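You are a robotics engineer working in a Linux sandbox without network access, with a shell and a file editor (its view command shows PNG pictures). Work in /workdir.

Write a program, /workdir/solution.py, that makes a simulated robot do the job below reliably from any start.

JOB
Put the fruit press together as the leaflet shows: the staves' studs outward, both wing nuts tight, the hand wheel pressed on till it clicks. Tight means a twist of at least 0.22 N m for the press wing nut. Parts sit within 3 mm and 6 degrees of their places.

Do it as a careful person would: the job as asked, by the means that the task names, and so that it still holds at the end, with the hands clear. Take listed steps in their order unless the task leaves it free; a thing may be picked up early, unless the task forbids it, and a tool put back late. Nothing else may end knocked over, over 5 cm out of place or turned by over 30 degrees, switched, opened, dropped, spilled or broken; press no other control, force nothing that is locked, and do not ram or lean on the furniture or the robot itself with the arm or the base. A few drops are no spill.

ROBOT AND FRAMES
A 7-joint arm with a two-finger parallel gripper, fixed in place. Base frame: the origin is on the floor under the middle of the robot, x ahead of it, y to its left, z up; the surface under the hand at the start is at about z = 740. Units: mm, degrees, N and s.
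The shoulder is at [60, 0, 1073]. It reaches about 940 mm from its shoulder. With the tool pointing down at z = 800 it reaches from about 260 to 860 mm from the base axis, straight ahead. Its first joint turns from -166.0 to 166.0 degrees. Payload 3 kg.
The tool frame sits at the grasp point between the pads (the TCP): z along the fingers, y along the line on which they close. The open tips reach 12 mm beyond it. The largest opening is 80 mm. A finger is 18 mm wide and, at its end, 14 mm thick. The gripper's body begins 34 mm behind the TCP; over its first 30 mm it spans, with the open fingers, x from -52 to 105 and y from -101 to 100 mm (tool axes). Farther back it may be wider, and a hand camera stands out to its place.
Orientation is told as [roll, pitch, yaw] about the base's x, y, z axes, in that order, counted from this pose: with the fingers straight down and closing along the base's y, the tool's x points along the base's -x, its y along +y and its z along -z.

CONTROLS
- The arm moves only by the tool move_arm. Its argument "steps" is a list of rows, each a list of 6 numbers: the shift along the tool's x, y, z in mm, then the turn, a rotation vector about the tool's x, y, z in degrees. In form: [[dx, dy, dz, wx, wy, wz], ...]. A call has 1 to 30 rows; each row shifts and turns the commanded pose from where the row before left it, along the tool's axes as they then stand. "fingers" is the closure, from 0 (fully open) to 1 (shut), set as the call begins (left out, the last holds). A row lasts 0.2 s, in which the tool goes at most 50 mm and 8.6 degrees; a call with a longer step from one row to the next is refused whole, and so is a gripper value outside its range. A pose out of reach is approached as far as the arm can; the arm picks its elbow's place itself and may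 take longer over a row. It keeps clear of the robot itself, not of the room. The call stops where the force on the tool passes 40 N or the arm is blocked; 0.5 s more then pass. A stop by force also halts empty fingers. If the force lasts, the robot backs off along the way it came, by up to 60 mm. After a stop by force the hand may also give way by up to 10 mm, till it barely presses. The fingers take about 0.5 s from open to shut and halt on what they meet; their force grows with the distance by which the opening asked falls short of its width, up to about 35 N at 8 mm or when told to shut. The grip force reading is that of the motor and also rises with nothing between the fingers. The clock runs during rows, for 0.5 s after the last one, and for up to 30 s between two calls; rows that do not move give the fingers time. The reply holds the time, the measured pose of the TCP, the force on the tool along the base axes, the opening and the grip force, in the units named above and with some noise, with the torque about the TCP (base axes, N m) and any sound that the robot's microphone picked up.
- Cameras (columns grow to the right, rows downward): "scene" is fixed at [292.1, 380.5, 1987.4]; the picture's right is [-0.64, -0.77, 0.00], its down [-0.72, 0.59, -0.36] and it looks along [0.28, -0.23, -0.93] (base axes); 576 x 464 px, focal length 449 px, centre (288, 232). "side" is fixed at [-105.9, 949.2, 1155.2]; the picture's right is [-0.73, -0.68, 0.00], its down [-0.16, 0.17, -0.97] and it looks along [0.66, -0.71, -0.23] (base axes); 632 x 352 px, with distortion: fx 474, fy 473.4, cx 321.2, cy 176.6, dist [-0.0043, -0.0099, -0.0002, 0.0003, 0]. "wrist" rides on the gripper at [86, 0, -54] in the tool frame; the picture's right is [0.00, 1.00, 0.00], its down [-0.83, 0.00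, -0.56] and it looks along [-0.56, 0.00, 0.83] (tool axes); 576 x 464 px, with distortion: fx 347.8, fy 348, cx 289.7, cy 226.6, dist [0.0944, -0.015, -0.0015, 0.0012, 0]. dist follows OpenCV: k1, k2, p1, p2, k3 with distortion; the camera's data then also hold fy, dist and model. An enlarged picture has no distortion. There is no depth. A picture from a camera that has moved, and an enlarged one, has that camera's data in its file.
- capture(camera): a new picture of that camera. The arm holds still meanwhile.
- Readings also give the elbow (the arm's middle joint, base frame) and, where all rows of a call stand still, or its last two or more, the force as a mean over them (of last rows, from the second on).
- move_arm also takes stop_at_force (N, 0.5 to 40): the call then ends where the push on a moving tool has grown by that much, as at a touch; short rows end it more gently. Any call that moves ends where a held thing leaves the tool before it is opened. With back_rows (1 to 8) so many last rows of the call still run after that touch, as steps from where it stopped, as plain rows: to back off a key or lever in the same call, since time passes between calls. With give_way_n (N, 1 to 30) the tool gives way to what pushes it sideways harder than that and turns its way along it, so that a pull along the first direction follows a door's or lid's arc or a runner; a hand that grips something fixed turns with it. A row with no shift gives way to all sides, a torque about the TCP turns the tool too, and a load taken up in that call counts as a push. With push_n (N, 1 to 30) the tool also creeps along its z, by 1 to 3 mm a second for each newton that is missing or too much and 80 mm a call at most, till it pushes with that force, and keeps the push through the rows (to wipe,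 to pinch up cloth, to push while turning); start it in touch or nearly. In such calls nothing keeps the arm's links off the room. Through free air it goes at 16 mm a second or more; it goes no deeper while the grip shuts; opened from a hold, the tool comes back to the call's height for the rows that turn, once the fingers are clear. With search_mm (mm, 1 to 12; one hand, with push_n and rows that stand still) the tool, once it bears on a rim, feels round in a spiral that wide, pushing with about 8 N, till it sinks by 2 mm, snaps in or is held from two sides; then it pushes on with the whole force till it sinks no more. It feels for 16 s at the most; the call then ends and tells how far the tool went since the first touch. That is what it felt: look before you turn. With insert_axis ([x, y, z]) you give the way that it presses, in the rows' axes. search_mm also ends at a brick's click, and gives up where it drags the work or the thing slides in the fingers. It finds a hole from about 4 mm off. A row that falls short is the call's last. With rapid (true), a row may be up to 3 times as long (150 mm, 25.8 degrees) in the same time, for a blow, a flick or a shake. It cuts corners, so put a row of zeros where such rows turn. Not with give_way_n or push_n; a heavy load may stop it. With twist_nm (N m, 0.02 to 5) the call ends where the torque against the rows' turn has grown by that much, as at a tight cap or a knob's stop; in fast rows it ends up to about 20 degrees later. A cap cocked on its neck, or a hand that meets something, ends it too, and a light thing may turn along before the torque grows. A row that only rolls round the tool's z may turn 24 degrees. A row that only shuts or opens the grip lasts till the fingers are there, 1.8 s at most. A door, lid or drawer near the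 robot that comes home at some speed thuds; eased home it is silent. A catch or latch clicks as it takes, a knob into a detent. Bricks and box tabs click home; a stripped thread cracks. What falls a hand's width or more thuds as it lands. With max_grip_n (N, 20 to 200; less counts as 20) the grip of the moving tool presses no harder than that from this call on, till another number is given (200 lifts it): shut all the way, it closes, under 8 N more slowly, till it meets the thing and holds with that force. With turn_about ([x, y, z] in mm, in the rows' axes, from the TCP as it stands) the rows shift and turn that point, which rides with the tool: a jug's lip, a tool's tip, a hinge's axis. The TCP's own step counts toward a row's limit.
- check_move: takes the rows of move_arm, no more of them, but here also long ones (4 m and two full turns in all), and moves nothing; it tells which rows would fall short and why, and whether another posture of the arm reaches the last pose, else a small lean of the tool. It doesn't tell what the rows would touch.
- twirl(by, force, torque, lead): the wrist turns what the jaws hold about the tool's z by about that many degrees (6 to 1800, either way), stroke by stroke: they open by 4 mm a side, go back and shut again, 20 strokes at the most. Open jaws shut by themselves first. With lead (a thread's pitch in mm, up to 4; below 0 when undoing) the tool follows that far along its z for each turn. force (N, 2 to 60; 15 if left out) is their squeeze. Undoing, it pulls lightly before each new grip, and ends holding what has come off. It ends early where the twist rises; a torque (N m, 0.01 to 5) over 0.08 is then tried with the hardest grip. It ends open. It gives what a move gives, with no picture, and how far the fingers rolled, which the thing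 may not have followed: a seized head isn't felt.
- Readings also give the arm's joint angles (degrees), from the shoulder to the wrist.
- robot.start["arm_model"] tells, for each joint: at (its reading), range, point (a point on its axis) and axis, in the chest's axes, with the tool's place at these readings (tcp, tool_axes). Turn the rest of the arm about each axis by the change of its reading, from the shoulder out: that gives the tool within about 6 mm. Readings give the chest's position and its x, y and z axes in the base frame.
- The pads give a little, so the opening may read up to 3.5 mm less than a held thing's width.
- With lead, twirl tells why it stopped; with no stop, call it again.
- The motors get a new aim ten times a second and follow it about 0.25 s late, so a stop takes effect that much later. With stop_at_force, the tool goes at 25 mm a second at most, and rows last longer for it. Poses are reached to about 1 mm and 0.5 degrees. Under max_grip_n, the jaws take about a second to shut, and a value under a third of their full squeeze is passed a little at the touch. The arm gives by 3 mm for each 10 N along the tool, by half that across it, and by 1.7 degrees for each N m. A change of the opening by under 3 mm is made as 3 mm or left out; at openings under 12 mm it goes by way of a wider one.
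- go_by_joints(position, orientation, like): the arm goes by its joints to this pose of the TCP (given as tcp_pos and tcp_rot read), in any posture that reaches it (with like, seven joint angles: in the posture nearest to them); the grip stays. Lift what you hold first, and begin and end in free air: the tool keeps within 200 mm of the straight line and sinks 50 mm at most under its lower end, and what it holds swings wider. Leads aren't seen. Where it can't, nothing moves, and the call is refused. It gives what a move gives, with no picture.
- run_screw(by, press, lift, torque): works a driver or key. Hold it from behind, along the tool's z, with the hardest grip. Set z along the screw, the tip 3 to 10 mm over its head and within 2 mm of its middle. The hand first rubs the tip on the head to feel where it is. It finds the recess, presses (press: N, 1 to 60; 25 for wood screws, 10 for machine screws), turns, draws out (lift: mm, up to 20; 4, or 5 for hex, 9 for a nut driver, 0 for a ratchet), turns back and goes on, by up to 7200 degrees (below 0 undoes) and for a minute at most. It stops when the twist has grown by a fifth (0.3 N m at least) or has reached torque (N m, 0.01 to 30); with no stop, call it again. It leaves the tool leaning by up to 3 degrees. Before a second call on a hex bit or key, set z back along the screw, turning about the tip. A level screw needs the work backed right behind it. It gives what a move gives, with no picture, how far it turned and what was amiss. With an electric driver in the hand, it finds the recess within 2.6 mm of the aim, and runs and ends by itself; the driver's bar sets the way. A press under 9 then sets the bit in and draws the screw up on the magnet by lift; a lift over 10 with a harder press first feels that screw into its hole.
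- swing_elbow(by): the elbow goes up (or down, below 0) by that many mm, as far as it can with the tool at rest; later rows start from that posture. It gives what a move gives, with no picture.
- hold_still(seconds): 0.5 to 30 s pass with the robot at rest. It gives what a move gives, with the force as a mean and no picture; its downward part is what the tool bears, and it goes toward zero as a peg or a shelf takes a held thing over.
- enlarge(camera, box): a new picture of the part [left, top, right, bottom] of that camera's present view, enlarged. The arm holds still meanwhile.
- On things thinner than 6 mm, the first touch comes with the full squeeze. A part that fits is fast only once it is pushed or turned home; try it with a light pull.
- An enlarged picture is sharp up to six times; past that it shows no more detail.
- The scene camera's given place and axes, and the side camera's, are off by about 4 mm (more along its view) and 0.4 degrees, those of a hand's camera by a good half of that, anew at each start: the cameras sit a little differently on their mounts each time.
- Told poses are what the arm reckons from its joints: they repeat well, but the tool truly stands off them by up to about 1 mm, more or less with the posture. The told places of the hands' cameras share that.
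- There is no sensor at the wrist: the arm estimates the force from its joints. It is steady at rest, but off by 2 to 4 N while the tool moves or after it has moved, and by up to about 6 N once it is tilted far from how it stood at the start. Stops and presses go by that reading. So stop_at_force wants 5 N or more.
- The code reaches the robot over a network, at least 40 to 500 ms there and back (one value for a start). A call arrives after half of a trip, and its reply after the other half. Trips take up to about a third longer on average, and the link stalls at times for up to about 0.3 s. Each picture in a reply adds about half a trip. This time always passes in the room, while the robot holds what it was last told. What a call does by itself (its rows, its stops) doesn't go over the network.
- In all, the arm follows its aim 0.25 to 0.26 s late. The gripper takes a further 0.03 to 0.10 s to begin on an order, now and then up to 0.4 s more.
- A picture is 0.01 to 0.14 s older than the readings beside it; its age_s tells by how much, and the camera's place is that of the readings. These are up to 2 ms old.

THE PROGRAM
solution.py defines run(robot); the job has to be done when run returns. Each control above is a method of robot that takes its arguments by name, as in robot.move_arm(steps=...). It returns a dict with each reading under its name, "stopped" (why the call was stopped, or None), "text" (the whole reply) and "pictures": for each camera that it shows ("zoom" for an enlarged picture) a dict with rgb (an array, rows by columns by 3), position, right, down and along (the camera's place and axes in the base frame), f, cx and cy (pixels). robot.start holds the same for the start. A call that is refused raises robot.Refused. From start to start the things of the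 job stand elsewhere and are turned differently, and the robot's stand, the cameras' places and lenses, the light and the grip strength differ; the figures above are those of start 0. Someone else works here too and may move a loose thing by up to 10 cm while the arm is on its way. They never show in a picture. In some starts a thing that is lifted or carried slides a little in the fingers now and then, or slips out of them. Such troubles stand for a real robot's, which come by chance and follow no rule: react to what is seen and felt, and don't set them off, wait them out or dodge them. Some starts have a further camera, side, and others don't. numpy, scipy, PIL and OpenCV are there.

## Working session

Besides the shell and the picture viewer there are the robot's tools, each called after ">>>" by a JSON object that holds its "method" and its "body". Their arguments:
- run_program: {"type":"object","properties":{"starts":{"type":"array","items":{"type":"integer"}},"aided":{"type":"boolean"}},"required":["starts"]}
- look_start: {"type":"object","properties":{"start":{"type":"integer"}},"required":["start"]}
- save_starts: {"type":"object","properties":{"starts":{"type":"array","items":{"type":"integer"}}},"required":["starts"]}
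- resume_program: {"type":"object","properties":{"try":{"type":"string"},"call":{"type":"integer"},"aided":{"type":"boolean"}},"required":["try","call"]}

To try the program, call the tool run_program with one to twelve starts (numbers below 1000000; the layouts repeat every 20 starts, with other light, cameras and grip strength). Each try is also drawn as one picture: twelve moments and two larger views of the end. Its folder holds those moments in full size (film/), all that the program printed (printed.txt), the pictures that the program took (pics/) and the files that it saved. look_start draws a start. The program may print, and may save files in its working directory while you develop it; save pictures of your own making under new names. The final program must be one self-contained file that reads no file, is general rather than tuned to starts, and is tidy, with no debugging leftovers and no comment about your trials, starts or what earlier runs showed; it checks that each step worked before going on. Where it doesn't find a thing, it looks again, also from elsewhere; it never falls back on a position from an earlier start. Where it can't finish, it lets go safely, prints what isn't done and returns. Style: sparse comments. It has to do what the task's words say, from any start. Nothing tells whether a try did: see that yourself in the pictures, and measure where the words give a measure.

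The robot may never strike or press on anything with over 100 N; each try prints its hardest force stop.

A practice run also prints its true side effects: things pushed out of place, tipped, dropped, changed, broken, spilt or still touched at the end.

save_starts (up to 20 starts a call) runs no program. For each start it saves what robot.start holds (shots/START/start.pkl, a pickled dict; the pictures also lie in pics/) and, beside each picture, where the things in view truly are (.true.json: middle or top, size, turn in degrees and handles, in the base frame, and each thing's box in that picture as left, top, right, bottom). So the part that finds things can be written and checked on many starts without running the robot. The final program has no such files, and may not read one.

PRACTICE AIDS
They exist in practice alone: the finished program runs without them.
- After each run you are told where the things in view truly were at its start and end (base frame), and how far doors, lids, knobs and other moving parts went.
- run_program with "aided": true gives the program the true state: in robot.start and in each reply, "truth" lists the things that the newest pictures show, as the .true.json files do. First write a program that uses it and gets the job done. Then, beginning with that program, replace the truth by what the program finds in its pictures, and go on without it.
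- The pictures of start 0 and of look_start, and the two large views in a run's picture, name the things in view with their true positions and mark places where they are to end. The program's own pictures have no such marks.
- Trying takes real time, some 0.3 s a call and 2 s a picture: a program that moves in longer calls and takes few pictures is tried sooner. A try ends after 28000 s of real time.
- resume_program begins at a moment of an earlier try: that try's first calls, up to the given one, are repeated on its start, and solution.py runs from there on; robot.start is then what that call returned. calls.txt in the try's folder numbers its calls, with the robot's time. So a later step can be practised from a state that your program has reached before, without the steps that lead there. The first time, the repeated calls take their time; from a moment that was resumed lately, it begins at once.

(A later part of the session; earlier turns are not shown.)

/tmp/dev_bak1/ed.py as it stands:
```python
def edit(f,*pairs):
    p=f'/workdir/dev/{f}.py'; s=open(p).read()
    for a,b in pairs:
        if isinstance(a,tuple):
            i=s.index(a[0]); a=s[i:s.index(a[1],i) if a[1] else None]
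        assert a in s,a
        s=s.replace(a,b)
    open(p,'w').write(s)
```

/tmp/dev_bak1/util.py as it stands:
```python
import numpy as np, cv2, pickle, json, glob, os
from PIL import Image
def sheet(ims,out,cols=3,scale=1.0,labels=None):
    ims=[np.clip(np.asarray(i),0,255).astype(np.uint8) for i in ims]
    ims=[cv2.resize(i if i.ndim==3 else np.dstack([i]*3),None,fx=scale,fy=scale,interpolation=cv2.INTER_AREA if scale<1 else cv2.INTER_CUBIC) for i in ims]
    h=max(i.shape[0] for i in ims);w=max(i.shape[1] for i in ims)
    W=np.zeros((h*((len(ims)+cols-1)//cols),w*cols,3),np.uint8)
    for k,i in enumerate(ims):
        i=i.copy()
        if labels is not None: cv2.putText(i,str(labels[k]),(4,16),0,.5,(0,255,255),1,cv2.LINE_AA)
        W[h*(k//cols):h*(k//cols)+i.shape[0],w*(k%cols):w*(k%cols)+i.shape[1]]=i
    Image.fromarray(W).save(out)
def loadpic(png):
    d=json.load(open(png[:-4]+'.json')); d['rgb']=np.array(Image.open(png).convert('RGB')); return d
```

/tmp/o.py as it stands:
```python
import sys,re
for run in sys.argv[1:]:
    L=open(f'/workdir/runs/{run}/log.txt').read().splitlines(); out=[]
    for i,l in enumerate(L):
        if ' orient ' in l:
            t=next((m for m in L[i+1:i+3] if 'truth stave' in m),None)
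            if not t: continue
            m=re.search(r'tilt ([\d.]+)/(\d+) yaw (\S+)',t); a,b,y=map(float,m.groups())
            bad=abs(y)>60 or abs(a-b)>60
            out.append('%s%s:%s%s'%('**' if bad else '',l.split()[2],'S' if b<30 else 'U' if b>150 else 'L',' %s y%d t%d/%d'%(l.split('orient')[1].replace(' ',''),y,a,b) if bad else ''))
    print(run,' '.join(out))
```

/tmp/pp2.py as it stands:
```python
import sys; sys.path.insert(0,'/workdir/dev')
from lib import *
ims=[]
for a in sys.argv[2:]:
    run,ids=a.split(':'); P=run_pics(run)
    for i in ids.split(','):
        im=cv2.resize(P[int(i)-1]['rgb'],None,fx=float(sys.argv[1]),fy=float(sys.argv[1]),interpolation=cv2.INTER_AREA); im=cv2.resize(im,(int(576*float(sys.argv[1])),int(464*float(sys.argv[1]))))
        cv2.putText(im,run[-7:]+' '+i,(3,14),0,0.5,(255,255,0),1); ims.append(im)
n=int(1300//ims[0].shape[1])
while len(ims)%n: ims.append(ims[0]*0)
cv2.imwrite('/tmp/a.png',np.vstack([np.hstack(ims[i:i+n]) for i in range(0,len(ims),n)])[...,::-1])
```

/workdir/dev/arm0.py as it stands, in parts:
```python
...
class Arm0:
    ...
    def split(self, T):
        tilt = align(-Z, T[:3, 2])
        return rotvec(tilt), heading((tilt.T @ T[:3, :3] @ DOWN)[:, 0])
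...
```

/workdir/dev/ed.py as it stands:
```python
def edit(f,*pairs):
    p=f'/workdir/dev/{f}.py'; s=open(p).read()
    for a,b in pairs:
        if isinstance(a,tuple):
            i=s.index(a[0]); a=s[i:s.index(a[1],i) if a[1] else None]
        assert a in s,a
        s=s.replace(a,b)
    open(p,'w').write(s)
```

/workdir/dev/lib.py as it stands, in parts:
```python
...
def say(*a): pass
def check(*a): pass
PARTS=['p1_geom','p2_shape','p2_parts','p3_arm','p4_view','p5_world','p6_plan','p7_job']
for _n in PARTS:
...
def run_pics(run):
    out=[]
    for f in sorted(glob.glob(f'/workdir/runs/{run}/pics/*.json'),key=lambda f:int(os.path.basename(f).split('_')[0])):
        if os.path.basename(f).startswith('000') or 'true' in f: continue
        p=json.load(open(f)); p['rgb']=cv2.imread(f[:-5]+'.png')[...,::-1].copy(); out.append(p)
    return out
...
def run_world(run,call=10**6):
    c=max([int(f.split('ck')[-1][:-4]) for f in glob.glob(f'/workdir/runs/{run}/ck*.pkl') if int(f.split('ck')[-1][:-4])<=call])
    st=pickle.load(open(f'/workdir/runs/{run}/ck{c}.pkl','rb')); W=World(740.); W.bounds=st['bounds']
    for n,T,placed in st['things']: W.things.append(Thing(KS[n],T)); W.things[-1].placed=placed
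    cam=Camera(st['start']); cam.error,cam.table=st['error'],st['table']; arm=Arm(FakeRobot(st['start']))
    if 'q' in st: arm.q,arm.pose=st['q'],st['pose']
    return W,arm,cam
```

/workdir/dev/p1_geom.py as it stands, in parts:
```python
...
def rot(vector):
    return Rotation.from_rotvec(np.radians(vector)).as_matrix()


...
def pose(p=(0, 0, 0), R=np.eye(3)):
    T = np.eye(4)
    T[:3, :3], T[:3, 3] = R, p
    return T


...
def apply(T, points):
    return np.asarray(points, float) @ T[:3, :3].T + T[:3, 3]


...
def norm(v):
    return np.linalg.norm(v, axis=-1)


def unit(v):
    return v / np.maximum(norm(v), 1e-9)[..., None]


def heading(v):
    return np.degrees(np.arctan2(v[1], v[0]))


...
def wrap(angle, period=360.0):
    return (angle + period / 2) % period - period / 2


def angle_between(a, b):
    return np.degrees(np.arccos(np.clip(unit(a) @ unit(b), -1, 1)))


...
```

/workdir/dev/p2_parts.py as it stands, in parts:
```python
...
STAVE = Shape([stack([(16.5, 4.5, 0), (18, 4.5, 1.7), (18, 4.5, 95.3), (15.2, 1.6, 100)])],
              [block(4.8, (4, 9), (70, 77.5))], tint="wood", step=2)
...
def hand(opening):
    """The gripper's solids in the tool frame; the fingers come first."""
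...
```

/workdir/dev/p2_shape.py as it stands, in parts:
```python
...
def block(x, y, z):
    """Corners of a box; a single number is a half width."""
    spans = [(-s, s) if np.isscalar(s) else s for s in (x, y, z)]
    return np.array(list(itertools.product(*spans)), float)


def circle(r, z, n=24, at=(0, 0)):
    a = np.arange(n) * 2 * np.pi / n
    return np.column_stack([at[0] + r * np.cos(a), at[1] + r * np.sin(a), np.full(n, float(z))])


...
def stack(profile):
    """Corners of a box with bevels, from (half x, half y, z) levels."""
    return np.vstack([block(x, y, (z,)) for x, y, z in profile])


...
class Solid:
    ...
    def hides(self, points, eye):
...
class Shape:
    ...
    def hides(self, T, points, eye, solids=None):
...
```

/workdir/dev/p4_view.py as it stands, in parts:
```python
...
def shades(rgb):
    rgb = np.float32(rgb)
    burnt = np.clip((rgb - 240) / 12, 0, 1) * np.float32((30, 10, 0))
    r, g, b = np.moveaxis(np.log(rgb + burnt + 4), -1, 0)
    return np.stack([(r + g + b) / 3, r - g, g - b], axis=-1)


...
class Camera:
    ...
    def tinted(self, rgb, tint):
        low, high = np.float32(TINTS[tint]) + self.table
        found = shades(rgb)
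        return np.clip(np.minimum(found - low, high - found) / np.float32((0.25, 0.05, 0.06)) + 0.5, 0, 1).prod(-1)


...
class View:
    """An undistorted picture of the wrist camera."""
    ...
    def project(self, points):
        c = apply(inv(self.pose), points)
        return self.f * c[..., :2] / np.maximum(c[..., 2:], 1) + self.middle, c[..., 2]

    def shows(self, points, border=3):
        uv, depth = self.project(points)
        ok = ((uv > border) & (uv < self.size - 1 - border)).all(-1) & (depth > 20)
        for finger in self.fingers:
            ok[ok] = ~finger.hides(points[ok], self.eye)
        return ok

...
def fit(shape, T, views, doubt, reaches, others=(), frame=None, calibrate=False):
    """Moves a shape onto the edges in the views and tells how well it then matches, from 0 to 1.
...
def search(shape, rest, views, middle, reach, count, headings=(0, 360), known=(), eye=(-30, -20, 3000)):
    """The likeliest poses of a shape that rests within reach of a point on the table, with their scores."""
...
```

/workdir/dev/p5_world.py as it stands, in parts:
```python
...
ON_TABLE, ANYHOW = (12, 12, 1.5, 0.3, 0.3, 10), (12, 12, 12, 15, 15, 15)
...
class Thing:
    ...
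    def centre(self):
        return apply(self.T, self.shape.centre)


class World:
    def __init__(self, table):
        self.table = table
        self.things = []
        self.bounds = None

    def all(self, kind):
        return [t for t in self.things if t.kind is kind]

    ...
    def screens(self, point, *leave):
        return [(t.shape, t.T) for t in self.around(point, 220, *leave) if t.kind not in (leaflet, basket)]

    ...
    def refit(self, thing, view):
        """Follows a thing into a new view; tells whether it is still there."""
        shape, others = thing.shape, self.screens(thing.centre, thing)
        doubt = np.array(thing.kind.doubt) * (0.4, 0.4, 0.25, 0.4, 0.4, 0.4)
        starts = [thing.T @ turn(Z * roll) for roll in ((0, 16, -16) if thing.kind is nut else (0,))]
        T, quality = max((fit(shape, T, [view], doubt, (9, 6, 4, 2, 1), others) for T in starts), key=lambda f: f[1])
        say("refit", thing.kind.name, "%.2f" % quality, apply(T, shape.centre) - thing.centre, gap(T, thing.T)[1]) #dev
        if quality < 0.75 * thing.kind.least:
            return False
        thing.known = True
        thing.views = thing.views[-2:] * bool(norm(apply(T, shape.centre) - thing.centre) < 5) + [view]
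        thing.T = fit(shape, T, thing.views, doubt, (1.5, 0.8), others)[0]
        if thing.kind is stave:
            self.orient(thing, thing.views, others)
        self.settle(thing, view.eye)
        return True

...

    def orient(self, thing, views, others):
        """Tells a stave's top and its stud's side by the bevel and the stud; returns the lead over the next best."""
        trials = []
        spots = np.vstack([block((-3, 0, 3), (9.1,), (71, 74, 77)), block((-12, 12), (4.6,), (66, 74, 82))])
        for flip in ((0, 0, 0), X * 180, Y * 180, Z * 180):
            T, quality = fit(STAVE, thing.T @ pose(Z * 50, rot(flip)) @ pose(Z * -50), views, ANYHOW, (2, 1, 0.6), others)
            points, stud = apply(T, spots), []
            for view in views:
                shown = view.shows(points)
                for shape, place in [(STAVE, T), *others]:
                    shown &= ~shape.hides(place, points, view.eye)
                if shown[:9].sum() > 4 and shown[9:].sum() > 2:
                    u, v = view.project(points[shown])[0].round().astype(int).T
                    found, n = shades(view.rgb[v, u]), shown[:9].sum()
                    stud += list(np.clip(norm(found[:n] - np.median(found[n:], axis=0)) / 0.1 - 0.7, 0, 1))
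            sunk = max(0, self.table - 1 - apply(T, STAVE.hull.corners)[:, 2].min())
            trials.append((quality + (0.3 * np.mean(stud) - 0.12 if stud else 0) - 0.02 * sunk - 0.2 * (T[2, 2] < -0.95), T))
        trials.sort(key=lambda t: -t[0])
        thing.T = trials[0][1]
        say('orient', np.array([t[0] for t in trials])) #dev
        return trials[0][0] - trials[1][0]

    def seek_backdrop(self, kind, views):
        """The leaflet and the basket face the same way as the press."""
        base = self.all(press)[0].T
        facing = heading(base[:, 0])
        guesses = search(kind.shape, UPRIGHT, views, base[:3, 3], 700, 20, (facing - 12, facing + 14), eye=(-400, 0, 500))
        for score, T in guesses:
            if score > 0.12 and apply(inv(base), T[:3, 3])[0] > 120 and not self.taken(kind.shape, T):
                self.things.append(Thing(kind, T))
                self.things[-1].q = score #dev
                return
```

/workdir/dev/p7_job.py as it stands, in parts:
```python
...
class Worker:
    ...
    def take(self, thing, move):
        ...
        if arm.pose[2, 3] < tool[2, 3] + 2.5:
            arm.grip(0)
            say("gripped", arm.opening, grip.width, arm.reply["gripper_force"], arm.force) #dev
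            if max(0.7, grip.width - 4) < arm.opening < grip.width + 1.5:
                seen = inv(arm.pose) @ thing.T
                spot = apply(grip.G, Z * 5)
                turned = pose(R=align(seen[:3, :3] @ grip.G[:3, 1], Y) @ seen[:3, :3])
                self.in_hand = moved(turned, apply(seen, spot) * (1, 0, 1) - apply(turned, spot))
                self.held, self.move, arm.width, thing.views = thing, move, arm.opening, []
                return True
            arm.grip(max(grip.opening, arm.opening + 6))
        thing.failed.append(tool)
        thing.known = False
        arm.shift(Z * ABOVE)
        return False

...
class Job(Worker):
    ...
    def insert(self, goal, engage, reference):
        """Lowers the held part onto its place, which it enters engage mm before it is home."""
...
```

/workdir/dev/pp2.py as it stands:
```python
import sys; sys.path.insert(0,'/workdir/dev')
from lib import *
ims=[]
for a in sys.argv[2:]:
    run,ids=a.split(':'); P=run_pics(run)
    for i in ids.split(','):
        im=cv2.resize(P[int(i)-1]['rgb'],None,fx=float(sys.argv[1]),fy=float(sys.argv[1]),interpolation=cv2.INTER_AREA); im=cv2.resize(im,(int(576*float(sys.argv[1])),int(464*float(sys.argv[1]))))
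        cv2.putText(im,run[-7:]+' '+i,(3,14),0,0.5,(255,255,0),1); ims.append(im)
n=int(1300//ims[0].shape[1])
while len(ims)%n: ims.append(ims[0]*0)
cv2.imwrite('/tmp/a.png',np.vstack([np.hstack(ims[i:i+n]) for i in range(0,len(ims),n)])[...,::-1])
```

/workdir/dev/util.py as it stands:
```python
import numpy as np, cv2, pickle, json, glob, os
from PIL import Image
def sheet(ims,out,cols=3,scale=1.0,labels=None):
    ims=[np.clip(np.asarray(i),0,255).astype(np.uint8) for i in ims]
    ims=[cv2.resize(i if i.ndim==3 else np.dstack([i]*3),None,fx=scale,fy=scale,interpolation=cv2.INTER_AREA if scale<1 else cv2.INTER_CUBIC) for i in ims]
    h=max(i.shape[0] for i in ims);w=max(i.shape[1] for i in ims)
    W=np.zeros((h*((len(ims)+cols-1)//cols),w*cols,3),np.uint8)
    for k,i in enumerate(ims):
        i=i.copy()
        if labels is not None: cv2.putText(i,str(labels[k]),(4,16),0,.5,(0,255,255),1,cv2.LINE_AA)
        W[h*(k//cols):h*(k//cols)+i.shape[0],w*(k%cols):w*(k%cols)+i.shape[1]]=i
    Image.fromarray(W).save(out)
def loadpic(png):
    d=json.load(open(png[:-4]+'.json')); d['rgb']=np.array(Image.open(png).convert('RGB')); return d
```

```bash
cd /workdir; for s in 1 3 4 6 7 12 15 17 2 5; do echo "== $s $(grep -h 'counts' runs/025_start$s/log.txt | cut -d' ' -f4- | cut -c1-120)"; grep -h " press \|BLOCKED\|LOST\|EXC\|TEXT\|END" runs/025_start$s/log.txt | tr -s ' ' | cut -c1-170 | head -6; done; python3 /tmp/o.py 025_start{1,3,4,6,7,12,15,17,2,5} | cut -c1-500
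```

```text
== 1 counts {'sleeve': 2, 'yoke': 1, 'ring': 1, 'hoop': 1, 'hand wheel': 1, 'stave': 8, 'wing nut': 2}
62 c22 p11 press 0.70 [691.6 1.3 740. ] [ 0. -0.1 0.1] [-1. -3.3 7.6] [-0.1 0.1 0.1]
132 c73 p32 END 413.34
== 3 counts {'sleeve': 2, 'yoke': 1, 'ring': 1, 'hoop': 1, 'hand wheel': 1, 'stave': 8, 'wing nut': 2}
59 c22 p11 press 0.71 [691.8 100.6 740. ] [ 0.1 -0. -0.1] [ 1. -2.6 3.2] [0.2 0.2 0.2]
143 c80 p34 END 413.63
== 4 counts {'sleeve': 2, 'yoke': 1, 'ring': 1, 'hoop': 1, 'hand wheel': 1, 'stave': 8, 'wing nut': 2}
63 c22 p11 press 0.66 [690.8 99.9 740. ] [-0. 0. 0.] [ 1. -2.4 7. ] [-0.1 0.1 0.1]
149 c73 p32 END 415.09
== 6 counts {'sleeve': 2, 'yoke': 1, 'ring': 1, 'hoop': 1, 'hand wheel': 1, 'stave': 8, 'wing nut': 2}
65 c22 p11 press 0.70 [690. 99.7 740. ] [-0. 0.1 0.1] [-1.9 0.8 4.9] [0. 0.2 0.1]
109 c50 p24 LOST stave [926.4 484.4 758.7]
140 c68 p32 END 405.27
== 7 counts {'sleeve': 2, 'yoke': 1, 'ring': 1, 'hoop': 1, 'hand wheel': 1, 'stave': 8, 'wing nut': 2}
58 c22 p11 press 0.70 [690.6 98.8 740. ] [-0. 0.1 -0.1] [ 0.9 -0.1 -0.9] [ 0.3 -0.2 0.2]
132 c76 p33 END 393.50
== 12 counts {'sleeve': 2, 'yoke': 1, 'ring': 1, 'hoop': 1, 'hand wheel': 1, 'stave': 8, 'wing nut': 2}
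61 c22 p11 press 0.69 [690.3 149.8 740. ] [-0. 0. 0.1] [-1. 0.4 4.9] [-0. 0.1 0.1]
152 c78 p33 END 456.75
== 15 counts {'sleeve': 2, 'yoke': 1, 'ring': 1, 'hoop': 1, 'hand wheel': 1, 'stave': 8, 'wing nut': 2}
62 c22 p11 press 0.73 [690.3 101.1 740. ] [0. 0. 0.1] [ 0.4 0.1 -1.1] [-0.2 -0.1 -0.1]
142 c76 p33 END 429.80
== 17 counts {'sleeve': 2, 'yoke': 1, 'ring': 1, 'hoop': 1, 'hand wheel': 1, 'stave': 8, 'wing nut': 2}
59 c22 p11 press 0.71 [690.3 100.4 740. ] [0. 0.1 0. ] [-0. 0.2 2. ] [0.1 0.1 0.3]
146 c72 p31 END 409.38
== 2 counts {'sleeve': 2, 'yoke': 1, 'ring': 1, 'hoop': 1, 'hand wheel': 1, 'stave': 8, 'wing nut': 2}
58 c22 p11 press 0.69 [691.1 1. 740. ] [ 0. -0. 0.] [-0.3 1.5 -0.6] [ 0.1 0. -0. ]
136 c76 p33 END 402.52
== 5 counts {'sleeve': 2, 'yoke': 1, 'ring': 1, 'hoop': 1, 'hand wheel': 1, 'stave': 8, 'wing nut': 2}
62 c22 p11 press 0.68 [690.4 100. 740. ] [ 0. -0. -0.] [-0.5 -0.4 2.8] [ 0.2 -0.1 0.4]
142 c70 p30 END 440.26
025_start1 p17:L p18:L p21:L p22:L p24:L p25:L p26:S p27:S p28:L p29:L p30:L p31:L p32:L
025_start3 p17:L p18:L p19:L p20:L p21:L p23:L p24:L p26:L p27:L p29:L p30:L p31:L p32:L p33:L p34:L
025_start4 p17:L p18:L p19:L p20:L p21:L p22:L p25:S p26:S p28:L p29:L p30:L p31:L p32:L
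025_start6 p17:L **p20:L [0.40.30.30.2] y101 t85/86 p21:S p22:S **p23:L [0.40.40.40.2] y-134 t93/86 p27:L p28:L p30:L p31:L p32:L
025_start7 p17:L p18:L p19:L p20:L p21:L p24:L **p25:S [0.90.70.70.6] y179 t0/0 **p26:S [0.90.80.70.6] y179 t0/0 p28:L p29:L p30:L p31:L p32:L p33:L
025_start12 p17:L p18:L p19:L p20:L p21:L **p24:L [0.50.40.30.3] y-88 t92/86 p25:L p26:L p28:L p29:L p30:L p31:L p32:L p33:L
025_start15 p17:L p18:L p19:L p20:L p21:L p25:L p26:L p27:L p28:L p29:L p30:L p31:L p32:L p33:L
025_start17 p18:L p19:L p21:L p22:L p24:L p25:L p26:L p27:L p28:L p29:L p30:L p31:L
025_start2 **p17:S [0.90.80.70.5] y180 t0/0 **p18:S [0.90.80.70.6] y-180 t0/0 p19:L p20:L p21:L p22:L p25:L p26:L p28:L p29:L p30:L p31:L p32:L p33:L
025_start5 p17:L p18:L p19:L p20:L p21:L p22:L p24:L p27:L p28:L p29:L p30:L
```

```bash
cd /workdir; for s in 1 3 4 6 7 12 15 17 2 5; do python3 - $s <<'E'
import sys,re,numpy as np
L=open(f'/workdir/runs/025_start{sys.argv[1]}/log.txt').read().splitlines()
out=[]
for i,l in enumerate(L):
    if ' refit ' in l:
        t=next((m for m in L[i+1:i+3] if ' truth ' in m),None)
        q=float(re.search(r' (\d\.\d\d) \[',l).group(1))
        if not t: out.append(l.split()[2]+':'+l.split()[4]+' q%.2f none'%q); continue
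        e=np.array(re.search(r'\[(.*?)\]',t).group(1).split(),float)
        if np.abs(e).max()>2.5 or q<0.5: out.append('%s:%s q%.2f %s'%(l.split()[2],l.split()[4],q,e))
print(sys.argv[1],' | '.join(out))
E
done; python3 dev/pp2.py 0.55 025_start6:20,23,24 025_start12:24,25 025_start5:29,30 025_start7:25
```

```text
1 p12:wing q0.47 [1.  0.  0.1] | p14:wing q0.48 [ 1.1 -0.3  0. ] | p23:sleeve q0.77 [ 2.5  2.9 -0.1]
3 p18:stave q0.84 [ 2.9 -3.6  1.1] | p21:stave q0.65 [ 1.8  1.3 -7.6] | p29:stave q0.72 [ 2.6 -0.2 -0. ] | p30:stave q0.78 [3.2 0.6 0.1]
4 p23:sleeve q0.67 [ 3.   0.  -1.6]
6 p20:stave q0.25 [198.5 -40.8  12.6] | p23:stave q0.36 [214.6 -17.8  -1.7] | p24:stave q0.13 none
7 p25:stave q0.74 [ 2.5 -4.8  1.5] | p26:stave q0.77 [ 2.5 -4.7  1.3] | p28:stave q0.43 [-0.6 -2.1 -0.4]
12 p21:stave q0.37 [-0.  -0.9  0.1] | p24:stave q0.31 [357.3 -38.3  13.7] | p25:stave q0.36 [ 0.5 -2.7  2.9] | p27:sleeve q0.77 [ 2.9  0.3 -0.3] | p28:stave q0.36 [-0.  -1.1 -0. ]
15 p25:stave q0.66 [-0.5  0.5 -2.7] | p32:stave q0.35 [-1.   1.8  2.5]
17 p27:stave q0.56 [-0.1 -0.   2.6]
2 p17:stave q0.73 [-0.1 -4.5  0. ] | p18:stave q0.78 [-0.5 -4.6  0. ] | p23:sleeve q0.78 [ 3.   0.2 -0.8] | p27:sleeve q0.81 [ 2.8  1.9 -0.3]
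5 
```

View /tmp/a.png

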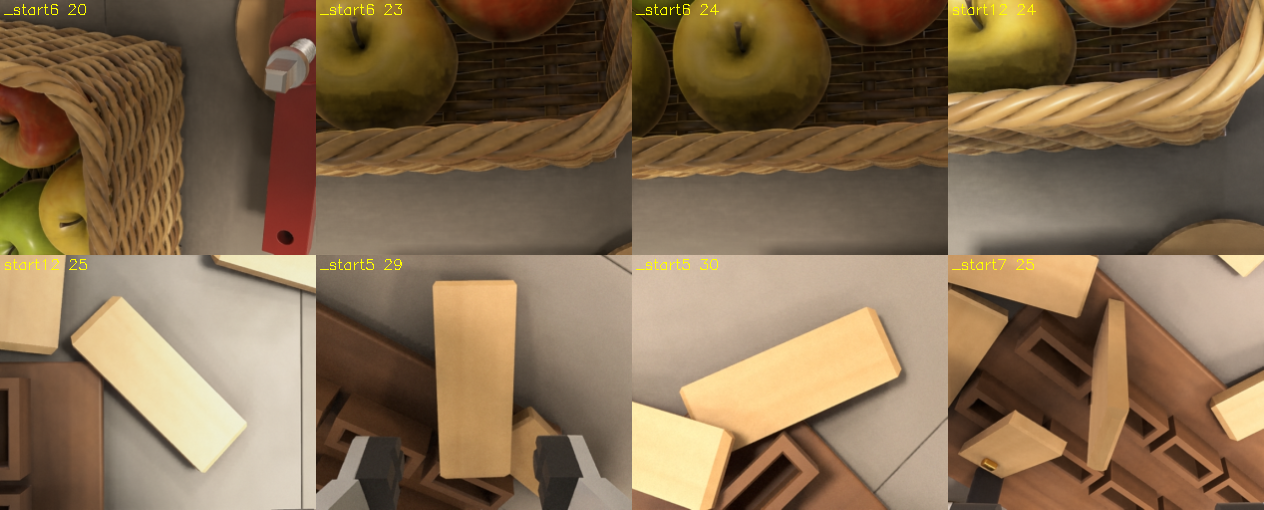

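```bash
cd /workdir; cat > /tmp/t.py <<'E'
import sys; sys.path.insert(0,'/workdir/dev')
from lib import *
ims=[]
for s in (1,3,4,6,7,12,15,17,2,5):
    run=f'025_start{s}'; W,A,cam=run_world(run,30)
    p=loadpic(f'/workdir/runs/{run}/pics/000_scene.png'); img=np.ascontiguousarray(p['rgb'])
    R=np.column_stack([p['right'],p['down'],p['along']]); 
    def pr(x): c=(x-np.array(p['position']))@R; return p['f']*c[:,:2]/c[:,2:]+(p['cx'],p['cy'])
    for t in W.things:
        col={basket:(0,255,255),leaflet:(0,255,255),stave:(0,255,0)}.get(t.kind,(255,0,255))
        if t.kind in (basket,leaflet):
            for u in pr(apply(t.T,t.shape.points)): cv2.circle(img,tuple(int(c) for c in u),1,col,-1)
        else: cv2.circle(img,tuple(int(c) for c in pr(t.centre[None])[0]),3,col,-1)
    print(s,[(t.kind.name,t.T[:2,3].round(),round(heading(t.T[:,0]))) for t in W.things if t.kind in(basket,leaflet,rack)])
    ims.append(cv2.resize(img,(576,464)))
sheet(ims,'/tmp/a.png',4,0.62,labels=(1,3,4,6,7,12,15,17,2,5))
E
python3 /tmp/t.py; grep -h " survey " runs/025_start{6,12}/log.txt | cut -c1-500
```

```text
1 [('leaflet', array([ 908., -348.]), -2), ('basket', array([1016.,  431.]), -2), ('rack', array([716., 287.]), 0)]
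3 [('leaflet', array([ 939., -218.]), -2), ('basket', array([1016.,  548.]), 4), ('rack', array([717., 385.]), 0)]
4 [('leaflet', array([897., -96.]), -7), ('basket', array([1015.,  547.]), 4), ('rack', array([715., 385.]), 0)]
6 [('leaflet', array([ 886., -229.]), -7), ('basket', array([901., 152.]), -12), ('rack', array([715., 385.]), 0)]
7 [('leaflet', array([ 927., -251.]), 4), ('basket', array([1015.,  467.]), 4), ('rack', array([716., 384.]), 0)]
12 [('leaflet', array([ 906., -107.]), -2), ('rack', array([715., 434.]), 0)]
15 [('leaflet', array([ 927., -135.]), -2), ('basket', array([1015.,  540.]), -2), ('rack', array([715., 386.]), 0)]
17 [('leaflet', array([ 886., -208.]), -2), ('basket', array([1015.,  539.]), -2), ('rack', array([715., 385.]), 0)]
2 [('leaflet', array([ 907., -256.]), -2), ('basket', array([1016.,  457.]), -2), ('rack', array([716., 286.]), 0)]
5 [('leaflet', array([ 906., -250.]), -2), ('basket', array([1015.,  539.]), 4), ('rack', array([689., 411.]), -2)]
23 c16 p8 survey 0.89 8.66 [('press', 0), ('leaflet', 0.33), ('basket', 0.15), ('rack', 0.57), ('sleeve', 0.67), ('sleeve', 0.6), ('yoke', 0.67), ('ring', 0.6), ('hoop', 0.64), ('hand wheel', 0.63), ('stave', 0.65), ('stave', 0.65), ('stave', 0.63), ('stave', 0.59), ('stave', 0.58), ('stave', 0.42), ('stave', 0.39), ('stave', 0.39), ('wing nut', 0.62), ('wing nut', 0.58)]
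20 c16 p8 survey 0.91 13.52 [('press', 0), ('leaflet', 0.34), ('rack', 0.63), ('sleeve', 0.79), ('sleeve', 0.77), ('yoke', 0.67), ('ring', 0.59), ('hoop', 0.61), ('hand wheel', 0.67), ('stave', 0.64), ('stave', 0.61), ('stave', 0.58), ('stave', 0.55), ('stave', 0.54), ('stave', 0.5), ('stave', 0.45), ('stave', 0.44), ('wing nut', 0.57), ('wing nut', 0.45)]
```

View /tmp/a.png

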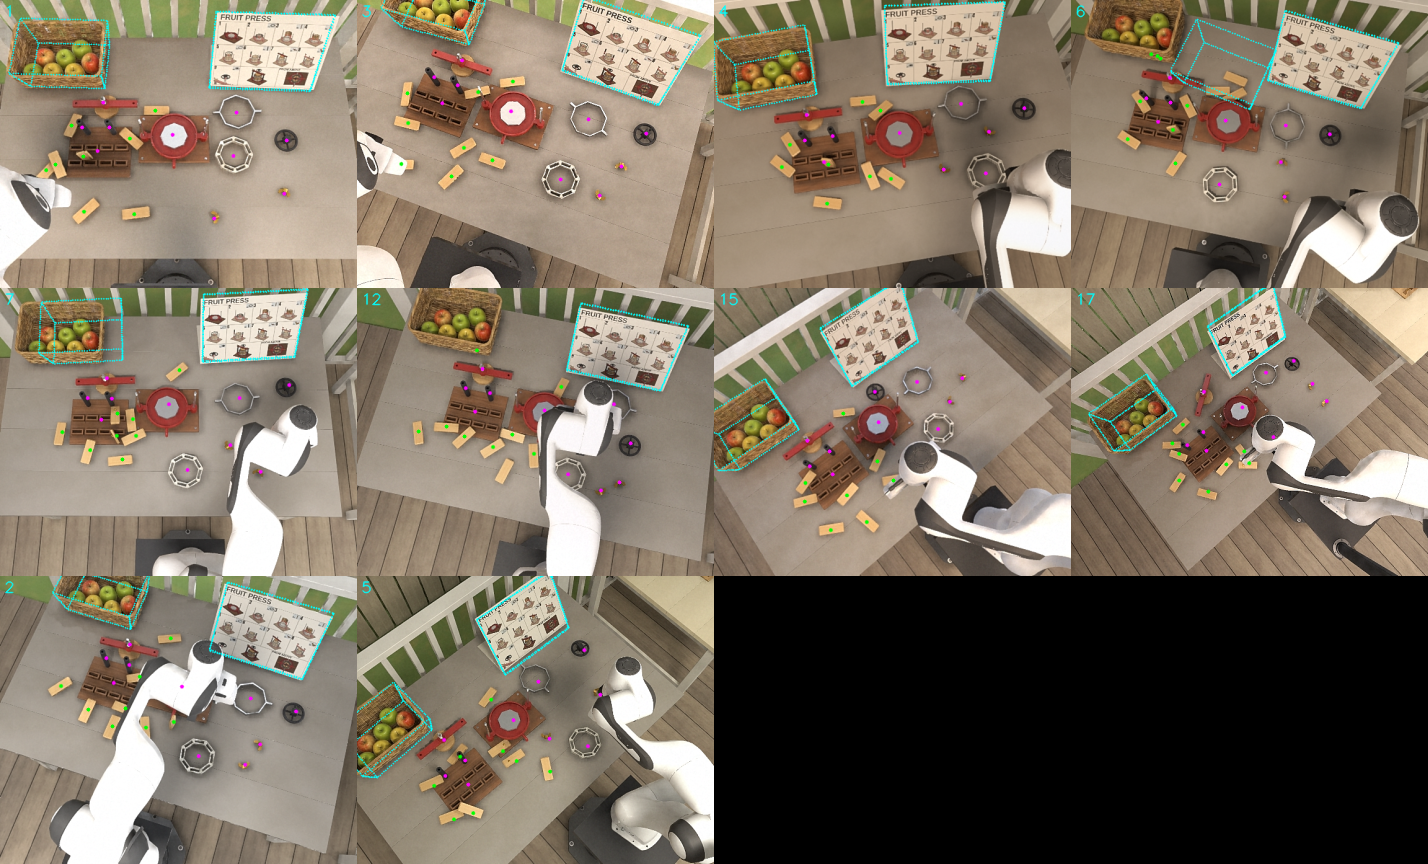

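```bash
cd /workdir; cat > /tmp/t.py <<'E'
import sys; sys.path.insert(0,'/workdir/dev')
from lib import *
ims=[]
for s in (6,12,7):
    run=f'025_start{s}'; W,A,cam=run_world(run,30); P=run_pics(run)
    for i in (3,4,5):
        v=View(cam,80,P[i]); ims+=[v.rgb,cam.tinted(v.rgb,'wicker')*255]
sheet(ims,'/tmp/a.png',6,0.4)
E
python3 /tmp/t.py
```

```text
(no output)
```

View /tmp/a.png

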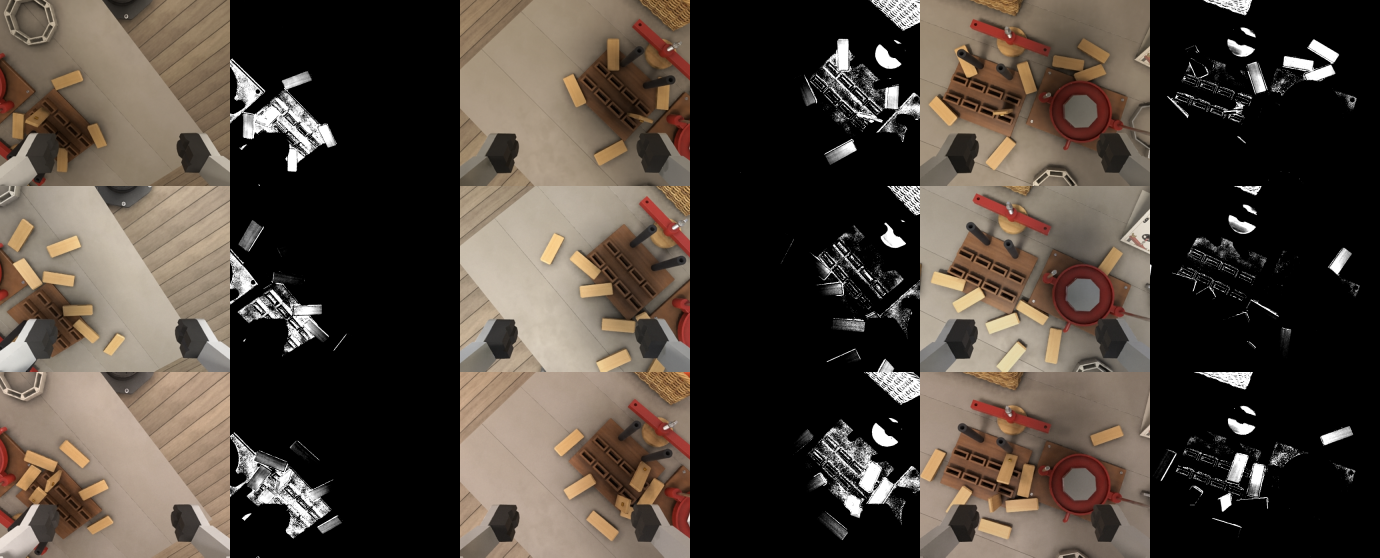

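```bash
cd /workdir; cat > dev/ori.py <<'E'
import sys; sys.path.insert(0,'/workdir/dev')
from lib import *
def samples(runs):
    for run in runs:
        W,A,cam=run_world(run)
        for d in pickle.load(open(f'/workdir/runs/{run}/orient.pkl','rb')):
            v=View.__new__(View); v.__dict__.update(d['view']); v.camera=cam
            v.fingers=[Solid(apply(v.tool, f * (1.1, 1, 1) + (0, 0, 0.5))) for f in hand(d['opening'])[:2]]
            t=d['truth']; c=apply(d['T'],STAVE.centre)
            if t is None or norm(t['centre']-c)>12: continue
            me=min(W.all(stave),key=lambda s:norm(s.centre-c))
            yield run,d,v,W,me
RUNS=[f'025_start{s}' for s in (1,3,4,6,7,12,15,17,2,5)]
E
cat > /tmp/t.py <<'E'
import sys; sys.path.insert(0,'/workdir/dev')
from ori import *
ims=[];lab=[]
for run,d,v,W,me in samples(RUNS):
    if d['tag']!='inspect': continue
    T=d['T']; t=d['truth']
    # rectify on the upper face
    up=np.sign((v.eye-T[:3,3])@T[:3,1])
    xs,zs=np.meshgrid(np.arange(-26,26,0.6),np.arange(108,-8,-0.6))
    uv=v.project(apply(T,np.stack([xs,xs*0+up*4.5,zs],-1)))[0]
    ims.append(cv2.remap(v.rgb,np.float32(uv),None,cv2.INTER_LINEAR)); lab.append('%s.%d%s'%(run.split('start')[1],d['npic'],'+' if up>0 else '-'))
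print(len(ims)); sheet(ims,'/tmp/a.png',16,1.0,lab)
E
python3 /tmp/t.py
```

```text
76
```

View /tmp/a.png

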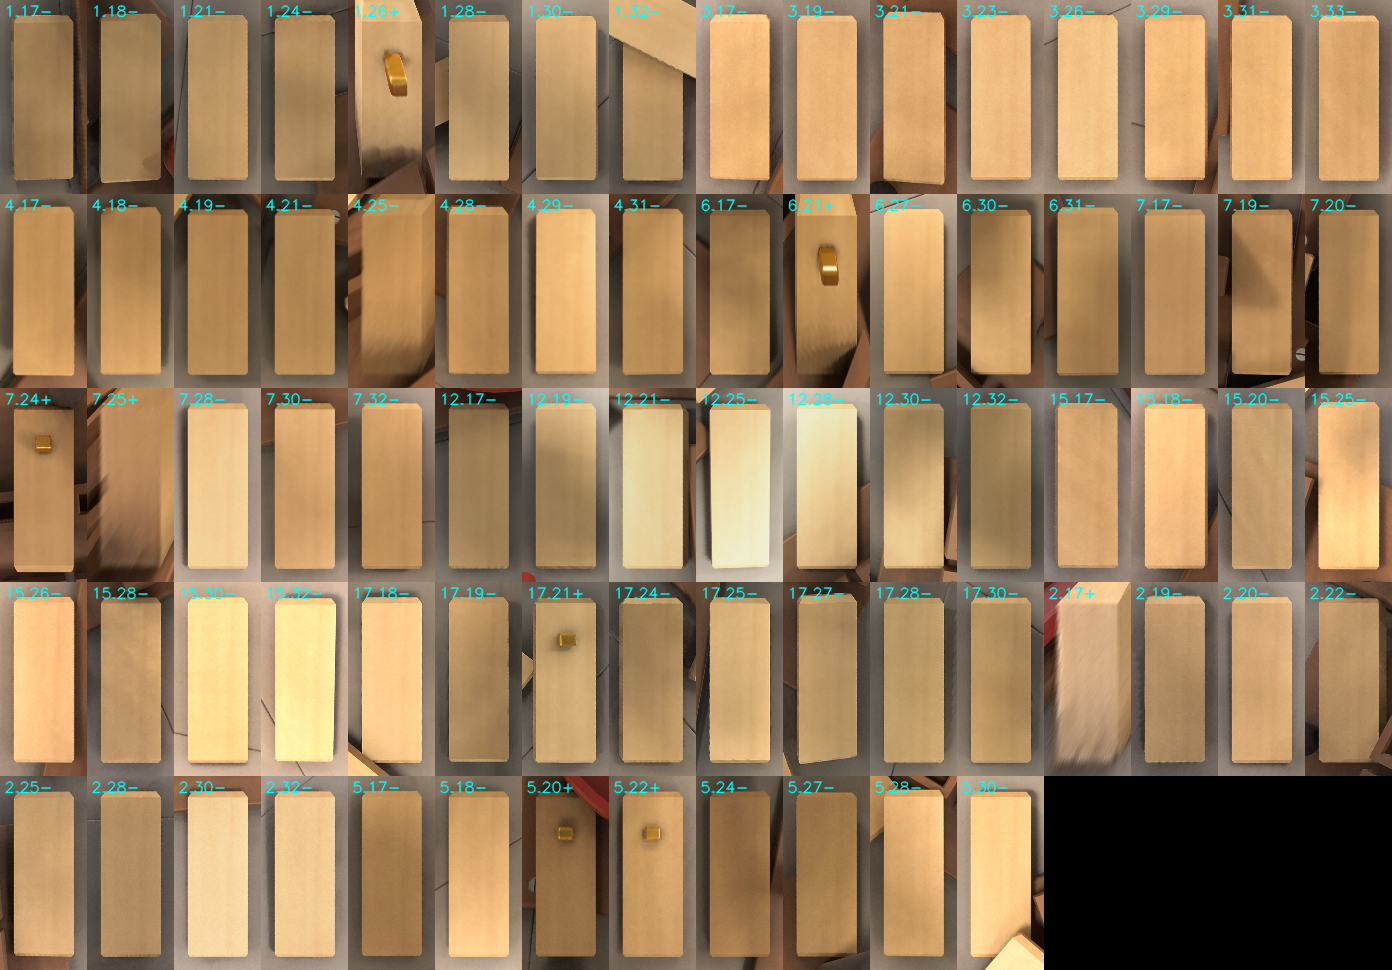

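```bash
cd /workdir; cat > /tmp/t.py <<'E'
import sys; sys.path.insert(0,'/workdir/dev')
from ori import *
for run,d,v,W,me in samples(RUNS):
    T=d['T']; up=np.sign((v.eye-T[:3,3])@T[:3,1]); name='%s.%d'%(run.split('start')[1],d['npic'])
    def col(pts):
        u,w=v.project(apply(T,pts))[0].round().astype(int).T; u=u.clip(0,v.size[0]-1); w=w.clip(0,v.size[1]-1); return v.rgb[w,u]
    wood=col(block((-12,0,12),(4.5*up,),(20,40,55,88)))
    sw=np.median(shades(wood),0)-v.camera.table
    if name in('12.21','12.25','12.28','15.32','15.30','7.28','12.19','4.29'): print(name,np.median(wood,0),sw,'table',v.camera.table, np.median(v.rgb.reshape(-1,3),0))
    if up>0:
        s=shades(col(block((-3,0,3),(9,),(71.5,74,76.5))))-np.median(shades(wood),0)
        print('   stud',name,d['tag'],'cos %.2f'%(unit(v.eye-apply(T,Z*74))@T[:3,1]),s[:,2].round(2))
E
python3 /tmp/t.py
```

```text
   stud 1.26 inspect cos 0.28 [0.33 0.4  0.65 0.32 0.46 0.63 0.34 0.69 0.53]
4.29 [241. 187. 120.] [0.33 0.14 0.26] table [4.86 0.13 0.17] [179. 157. 118.]
   stud 6.21 inspect cos 0.32 [0.5  0.72 0.63 0.44 0.71 0.62 0.43 0.7  0.59]
   stud 7.24 inspect cos 0.86 [0.53 0.51 0.43 0.51 0.5  0.38 0.52 0.51 0.47]
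   stud 7.25 inspect cos 0.16 [-0.09 -0.04 -0.06  0.32  0.2  -0.02  0.32  0.72  0.28]
7.28 [242.5 205.  147.5] [0.35 0.08 0.21] table [4.95 0.11 0.11] [189. 168. 145.]
12.19 [158.  127.5  86.5] [-0.15  0.14  0.28] table [4.97 0.06 0.09] [141. 126. 107.]
12.21 [230. 205. 152.] [0.31 0.05 0.2 ] table [4.97 0.06 0.09] [150. 134. 117.]
12.25 [240.  226.  178.5] [0.41 0.01 0.14] table [4.97 0.06 0.09] [201. 184. 154.]
12.28 [234.  207.5 154. ] [0.32 0.06 0.2 ] table [4.97 0.06 0.09] [196. 175. 140.]
15.30 [255.  225.5 150. ] [0.18 0.09 0.28] table [5.2  0.13 0.11] [215. 186. 159.]
15.32 [255.  238.5 162.5] [0.23 0.04 0.27] table [5.2  0.13 0.11] [222. 192. 165.]
   stud 17.21 inspect cos 0.95 [0.59 0.6  0.39 0.51 0.52 0.5  0.49 0.57 0.52]
   stud 17.22 take cos 0.62 [0.46 0.48 0.38 0.45 0.39 0.34 0.47 0.45 0.37]
   stud 2.17 inspect cos 0.12 [0.08 0.04 0.01 0.03 0.11 0.01 0.04 0.02 0.05]
   stud 2.18 take cos 0.00 [-0.25 -0.22 -0.27 -0.28 -0.26 -0.31 -0.26 -0.31 -0.29]
   stud 5.20 inspect cos 1.00 [0.58 0.54 0.48 0.52 0.51 0.57 0.45 0.52 0.54]
   stud 5.21 take cos 0.99 [0.5  0.47 0.44 0.52 0.56 0.47 0.46 0.53 0.47]
   stud 5.22 inspect cos 0.99 [0.44 0.46 0.43 0.47 0.45 0.55 0.49 0.46 0.44]
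```

```bash
cd /workdir; cat > /tmp/e.py <<'E'
import sys; sys.path.insert(0,'/workdir/dev')
from ed import edit
edit('p4_view',('''        found = shades(rgb)
        return np.clip(np.minimum(found - low, high - found)''','''        found, pale = shades(rgb), np.clip((np.float32(rgb[..., :1]) - 205) / 30, 0, 1) * np.float32((0, 0.1, 0.07))
        return np.clip(np.minimum(found - low + pale, high - found)'''))
edit('p5_world',(('    def orient(','    def seek_backdrop'),'''    def orient(self, thing, others):
        """Tells a stave's top by its bevel, and its front by the stud."""
        trials = []
        for flip, bonus in (((0, 0, 0), 0.05 * thing.known), (X * 180, 0), (Y * 180, 0), (Z * 180, 0)):
            T, quality = fit(STAVE, thing.T @ pose(Z * 50, rot(flip)) @ pose(Z * -50), thing.views, ANYHOW, (2, 1, 0.6), others)
            sunk = max(0, self.table - 1 - apply(T, STAVE.hull.corners)[:, 2].min())
            trials.append((quality + bonus + 0.35 * stud_sign(T, thing.views, others) - 0.03 * sunk - 0.08 * (T[2, 2] < -0.95), T))
        thing.T = max(trials, key=lambda t: t[0])[1]
        say('orient', np.array([t[0] for t in trials]) * 100, stud_sign(thing.T, thing.views, others)) #dev

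'''),
('''        thing.known = True
        thing.views''','''        thing.views'''),
('''            self.orient(thing, thing.views, others)
''','''            self.orient(thing, others)
        thing.known = True
'''),
('''class World:''','''def stud_sign(T, views, others):
    """Up to 1 if brass shows where a stave's stud should be, down to -1 if it doesn't, and 0 if that place is hidden."""
    points, brass = apply(T, block((-3, 0, 3), (7, 8.2), (71.5, 74, 76))), []
    for view in views:
        shown = view.shows(points) & ~STAVE.hides(T, points, view.eye, STAVE.tinted)
        for shape, place in others:
            shown &= ~shape.hides(place, points, view.eye)
        u, v = view.project(points[shown])[0].round().astype(int).T
        brass += list(view.camera.tinted(view.rgb[v, u], "brass"))
    return np.clip(3 * np.sum(brass) - len(brass), -len(brass), len(brass)) / max(len(brass), 14)


class World:'''))
E
python3 /tmp/e.py; cat > /tmp/t.py <<'E'
import sys; sys.path.insert(0,'/workdir/dev')
from ori import *
import lib
msgs=[]; lib.say=lambda *a: msgs.append(a)
Q=[];leads=[]
for run,d,v,W,me in samples(RUNS):
    name='%s.%d'%(run.split('start')[1],d['npic']); t=d['truth']
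    th=Thing(stave,d['T']); th.views=[v]; others=W.screens(me.centre,me)
    W.orient(th,others); sc=np.sort(msgs[-1][1])[::-1]
    q=fit(STAVE,th.T,[v],ANYHOW,(1,.6),others)[1]; Q.append(q); leads.append(sc[0]-sc[1])
    yaw=wrap(heading(th.T[:3,0])+180-t['yaw']); tilt=angle_between(th.T[:3,2],Z)
    bad=abs(yaw)>60 or abs(tilt-t['tilt'])>30
    if bad or sc[0]-sc[1]<6 or q<0.5 or msgs[-1][2]!=0: print('BAD' if bad else '   ',name,d['tag'],msgs[-1][1].round(),'stud %.2f q %.2f yaw %d tilt %d/%d'%(msgs[-1][2],q,yaw,tilt,t['tilt']))
print(len(Q),np.percentile(Q,[0,5,25,50]),np.percentile(leads,[0,5,25,50]))
E
time python3 /tmp/t.py
```

```text
    1.17 inspect [64. 23. 60. 22.] stud 0.00 q 0.81 yaw 0 tilt 87/86
    1.26 inspect [115.  73.  36.  81.] stud 1.00 q 0.79 yaw 0 tilt 0/0
    1.27 take [107.  64.  65.  30.] stud 1.00 q 0.72 yaw 0 tilt 1/0
    1.29 take [83. 37. 81. 39.] stud 0.00 q 0.83 yaw 0 tilt 78/79
    3.30 take [78. 23. 74. 33.] stud 0.00 q 0.79 yaw 0 tilt 88/89
    3.32 take [81. 38. 80. 37.] stud 0.00 q 0.82 yaw 0 tilt 87/88
    4.17 inspect [84. 36. 79. 43.] stud 0.00 q 0.84 yaw 0 tilt 95/98
    4.25 inspect [77. 30. 71. 35.] stud 0.00 q 0.76 yaw 0 tilt 0/0
    4.26 take [113.  33.  38.  38.] stud 1.00 q 0.77 yaw 0 tilt 0/0
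    4.32 take [79. 36. 77. 36.] stud 0.00 q 0.80 yaw 0 tilt 84/86
    6.21 inspect [111.  76.  38.  85.] stud 0.80 q 0.83 yaw 0 tilt 0/0
    6.22 take [104.  63.  63.  28.] stud 1.00 q 0.70 yaw 0 tilt 1/0
    6.32 take [84. 37. 81. 40.] stud 0.00 q 0.84 yaw 0 tilt 82/83
    7.21 take [80. 34. 78. 36.] stud 0.00 q 0.80 yaw 0 tilt 86/87
    7.24 inspect [109.  65.  23.  76.] stud 1.00 q 0.74 yaw 0 tilt 116/116
    7.25 inspect [35. 69. 26. 75.] stud 0.00 q 0.75 yaw 0 tilt 0/0
    7.26 take [ 41.  37.  38. 113.] stud 1.00 q 0.78 yaw 0 tilt 0/0
    7.31 take [76. 29. 72. 32.] stud 0.00 q 0.78 yaw 0 tilt 83/85
    12.18 take [86. 38. 83. 38.] stud 0.00 q 0.85 yaw 0 tilt 80/81
    12.31 take [87. 40. 84. 41.] stud 0.00 q 0.87 yaw 0 tilt 85/86
    12.33 take [86. 40. 81. 39.] stud 0.00 q 0.86 yaw 0 tilt 86/86
    17.21 inspect [118.  72.  31.  83.] stud 1.00 q 0.83 yaw 0 tilt 89/90
    17.22 take [113.  64.  23.  79.] stud 1.00 q 0.78 yaw 0 tilt 89/90
    17.26 take [82. 39. 80. 38.] stud 0.00 q 0.82 yaw 0 tilt 86/87
    17.27 inspect [66. 22. 63. 24.] stud 0.00 q 0.66 yaw -1 tilt 79/81
    2.18 take [ 43.  36.  37. 117.] stud 1.00 q 0.82 yaw 0 tilt 0/0
    2.22 inspect [80. 33. 76. 37.] stud 0.00 q 0.80 yaw 0 tilt 86/86
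BAD 2.26 take [80. 39. 82. 37.] stud 0.00 q 0.82 yaw -179 tilt 93/86
    5.20 inspect [119.  72.  29.  87.] stud 1.00 q 0.85 yaw 0 tilt 89/90
    5.21 take [117.  73.  29.  84.] stud 1.00 q 0.81 yaw 0 tilt 89/90
    5.22 inspect [116.  62.  31.  77.] stud 1.00 q 0.81 yaw 0 tilt 90/90
    5.24 inspect [80. 32. 75. 37.] stud 0.00 q 0.80 yaw 0 tilt 88/89
    5.28 inspect [83. 38. 81. 40.] stud 0.00 q 0.83 yaw 0 tilt 73/75
127 [0.66 0.74 0.8  0.83] [ 0.91  2.68  8.81 13.1 ]
real	0m10.439s
user	0m10.590s
sys	0m0.080s
```

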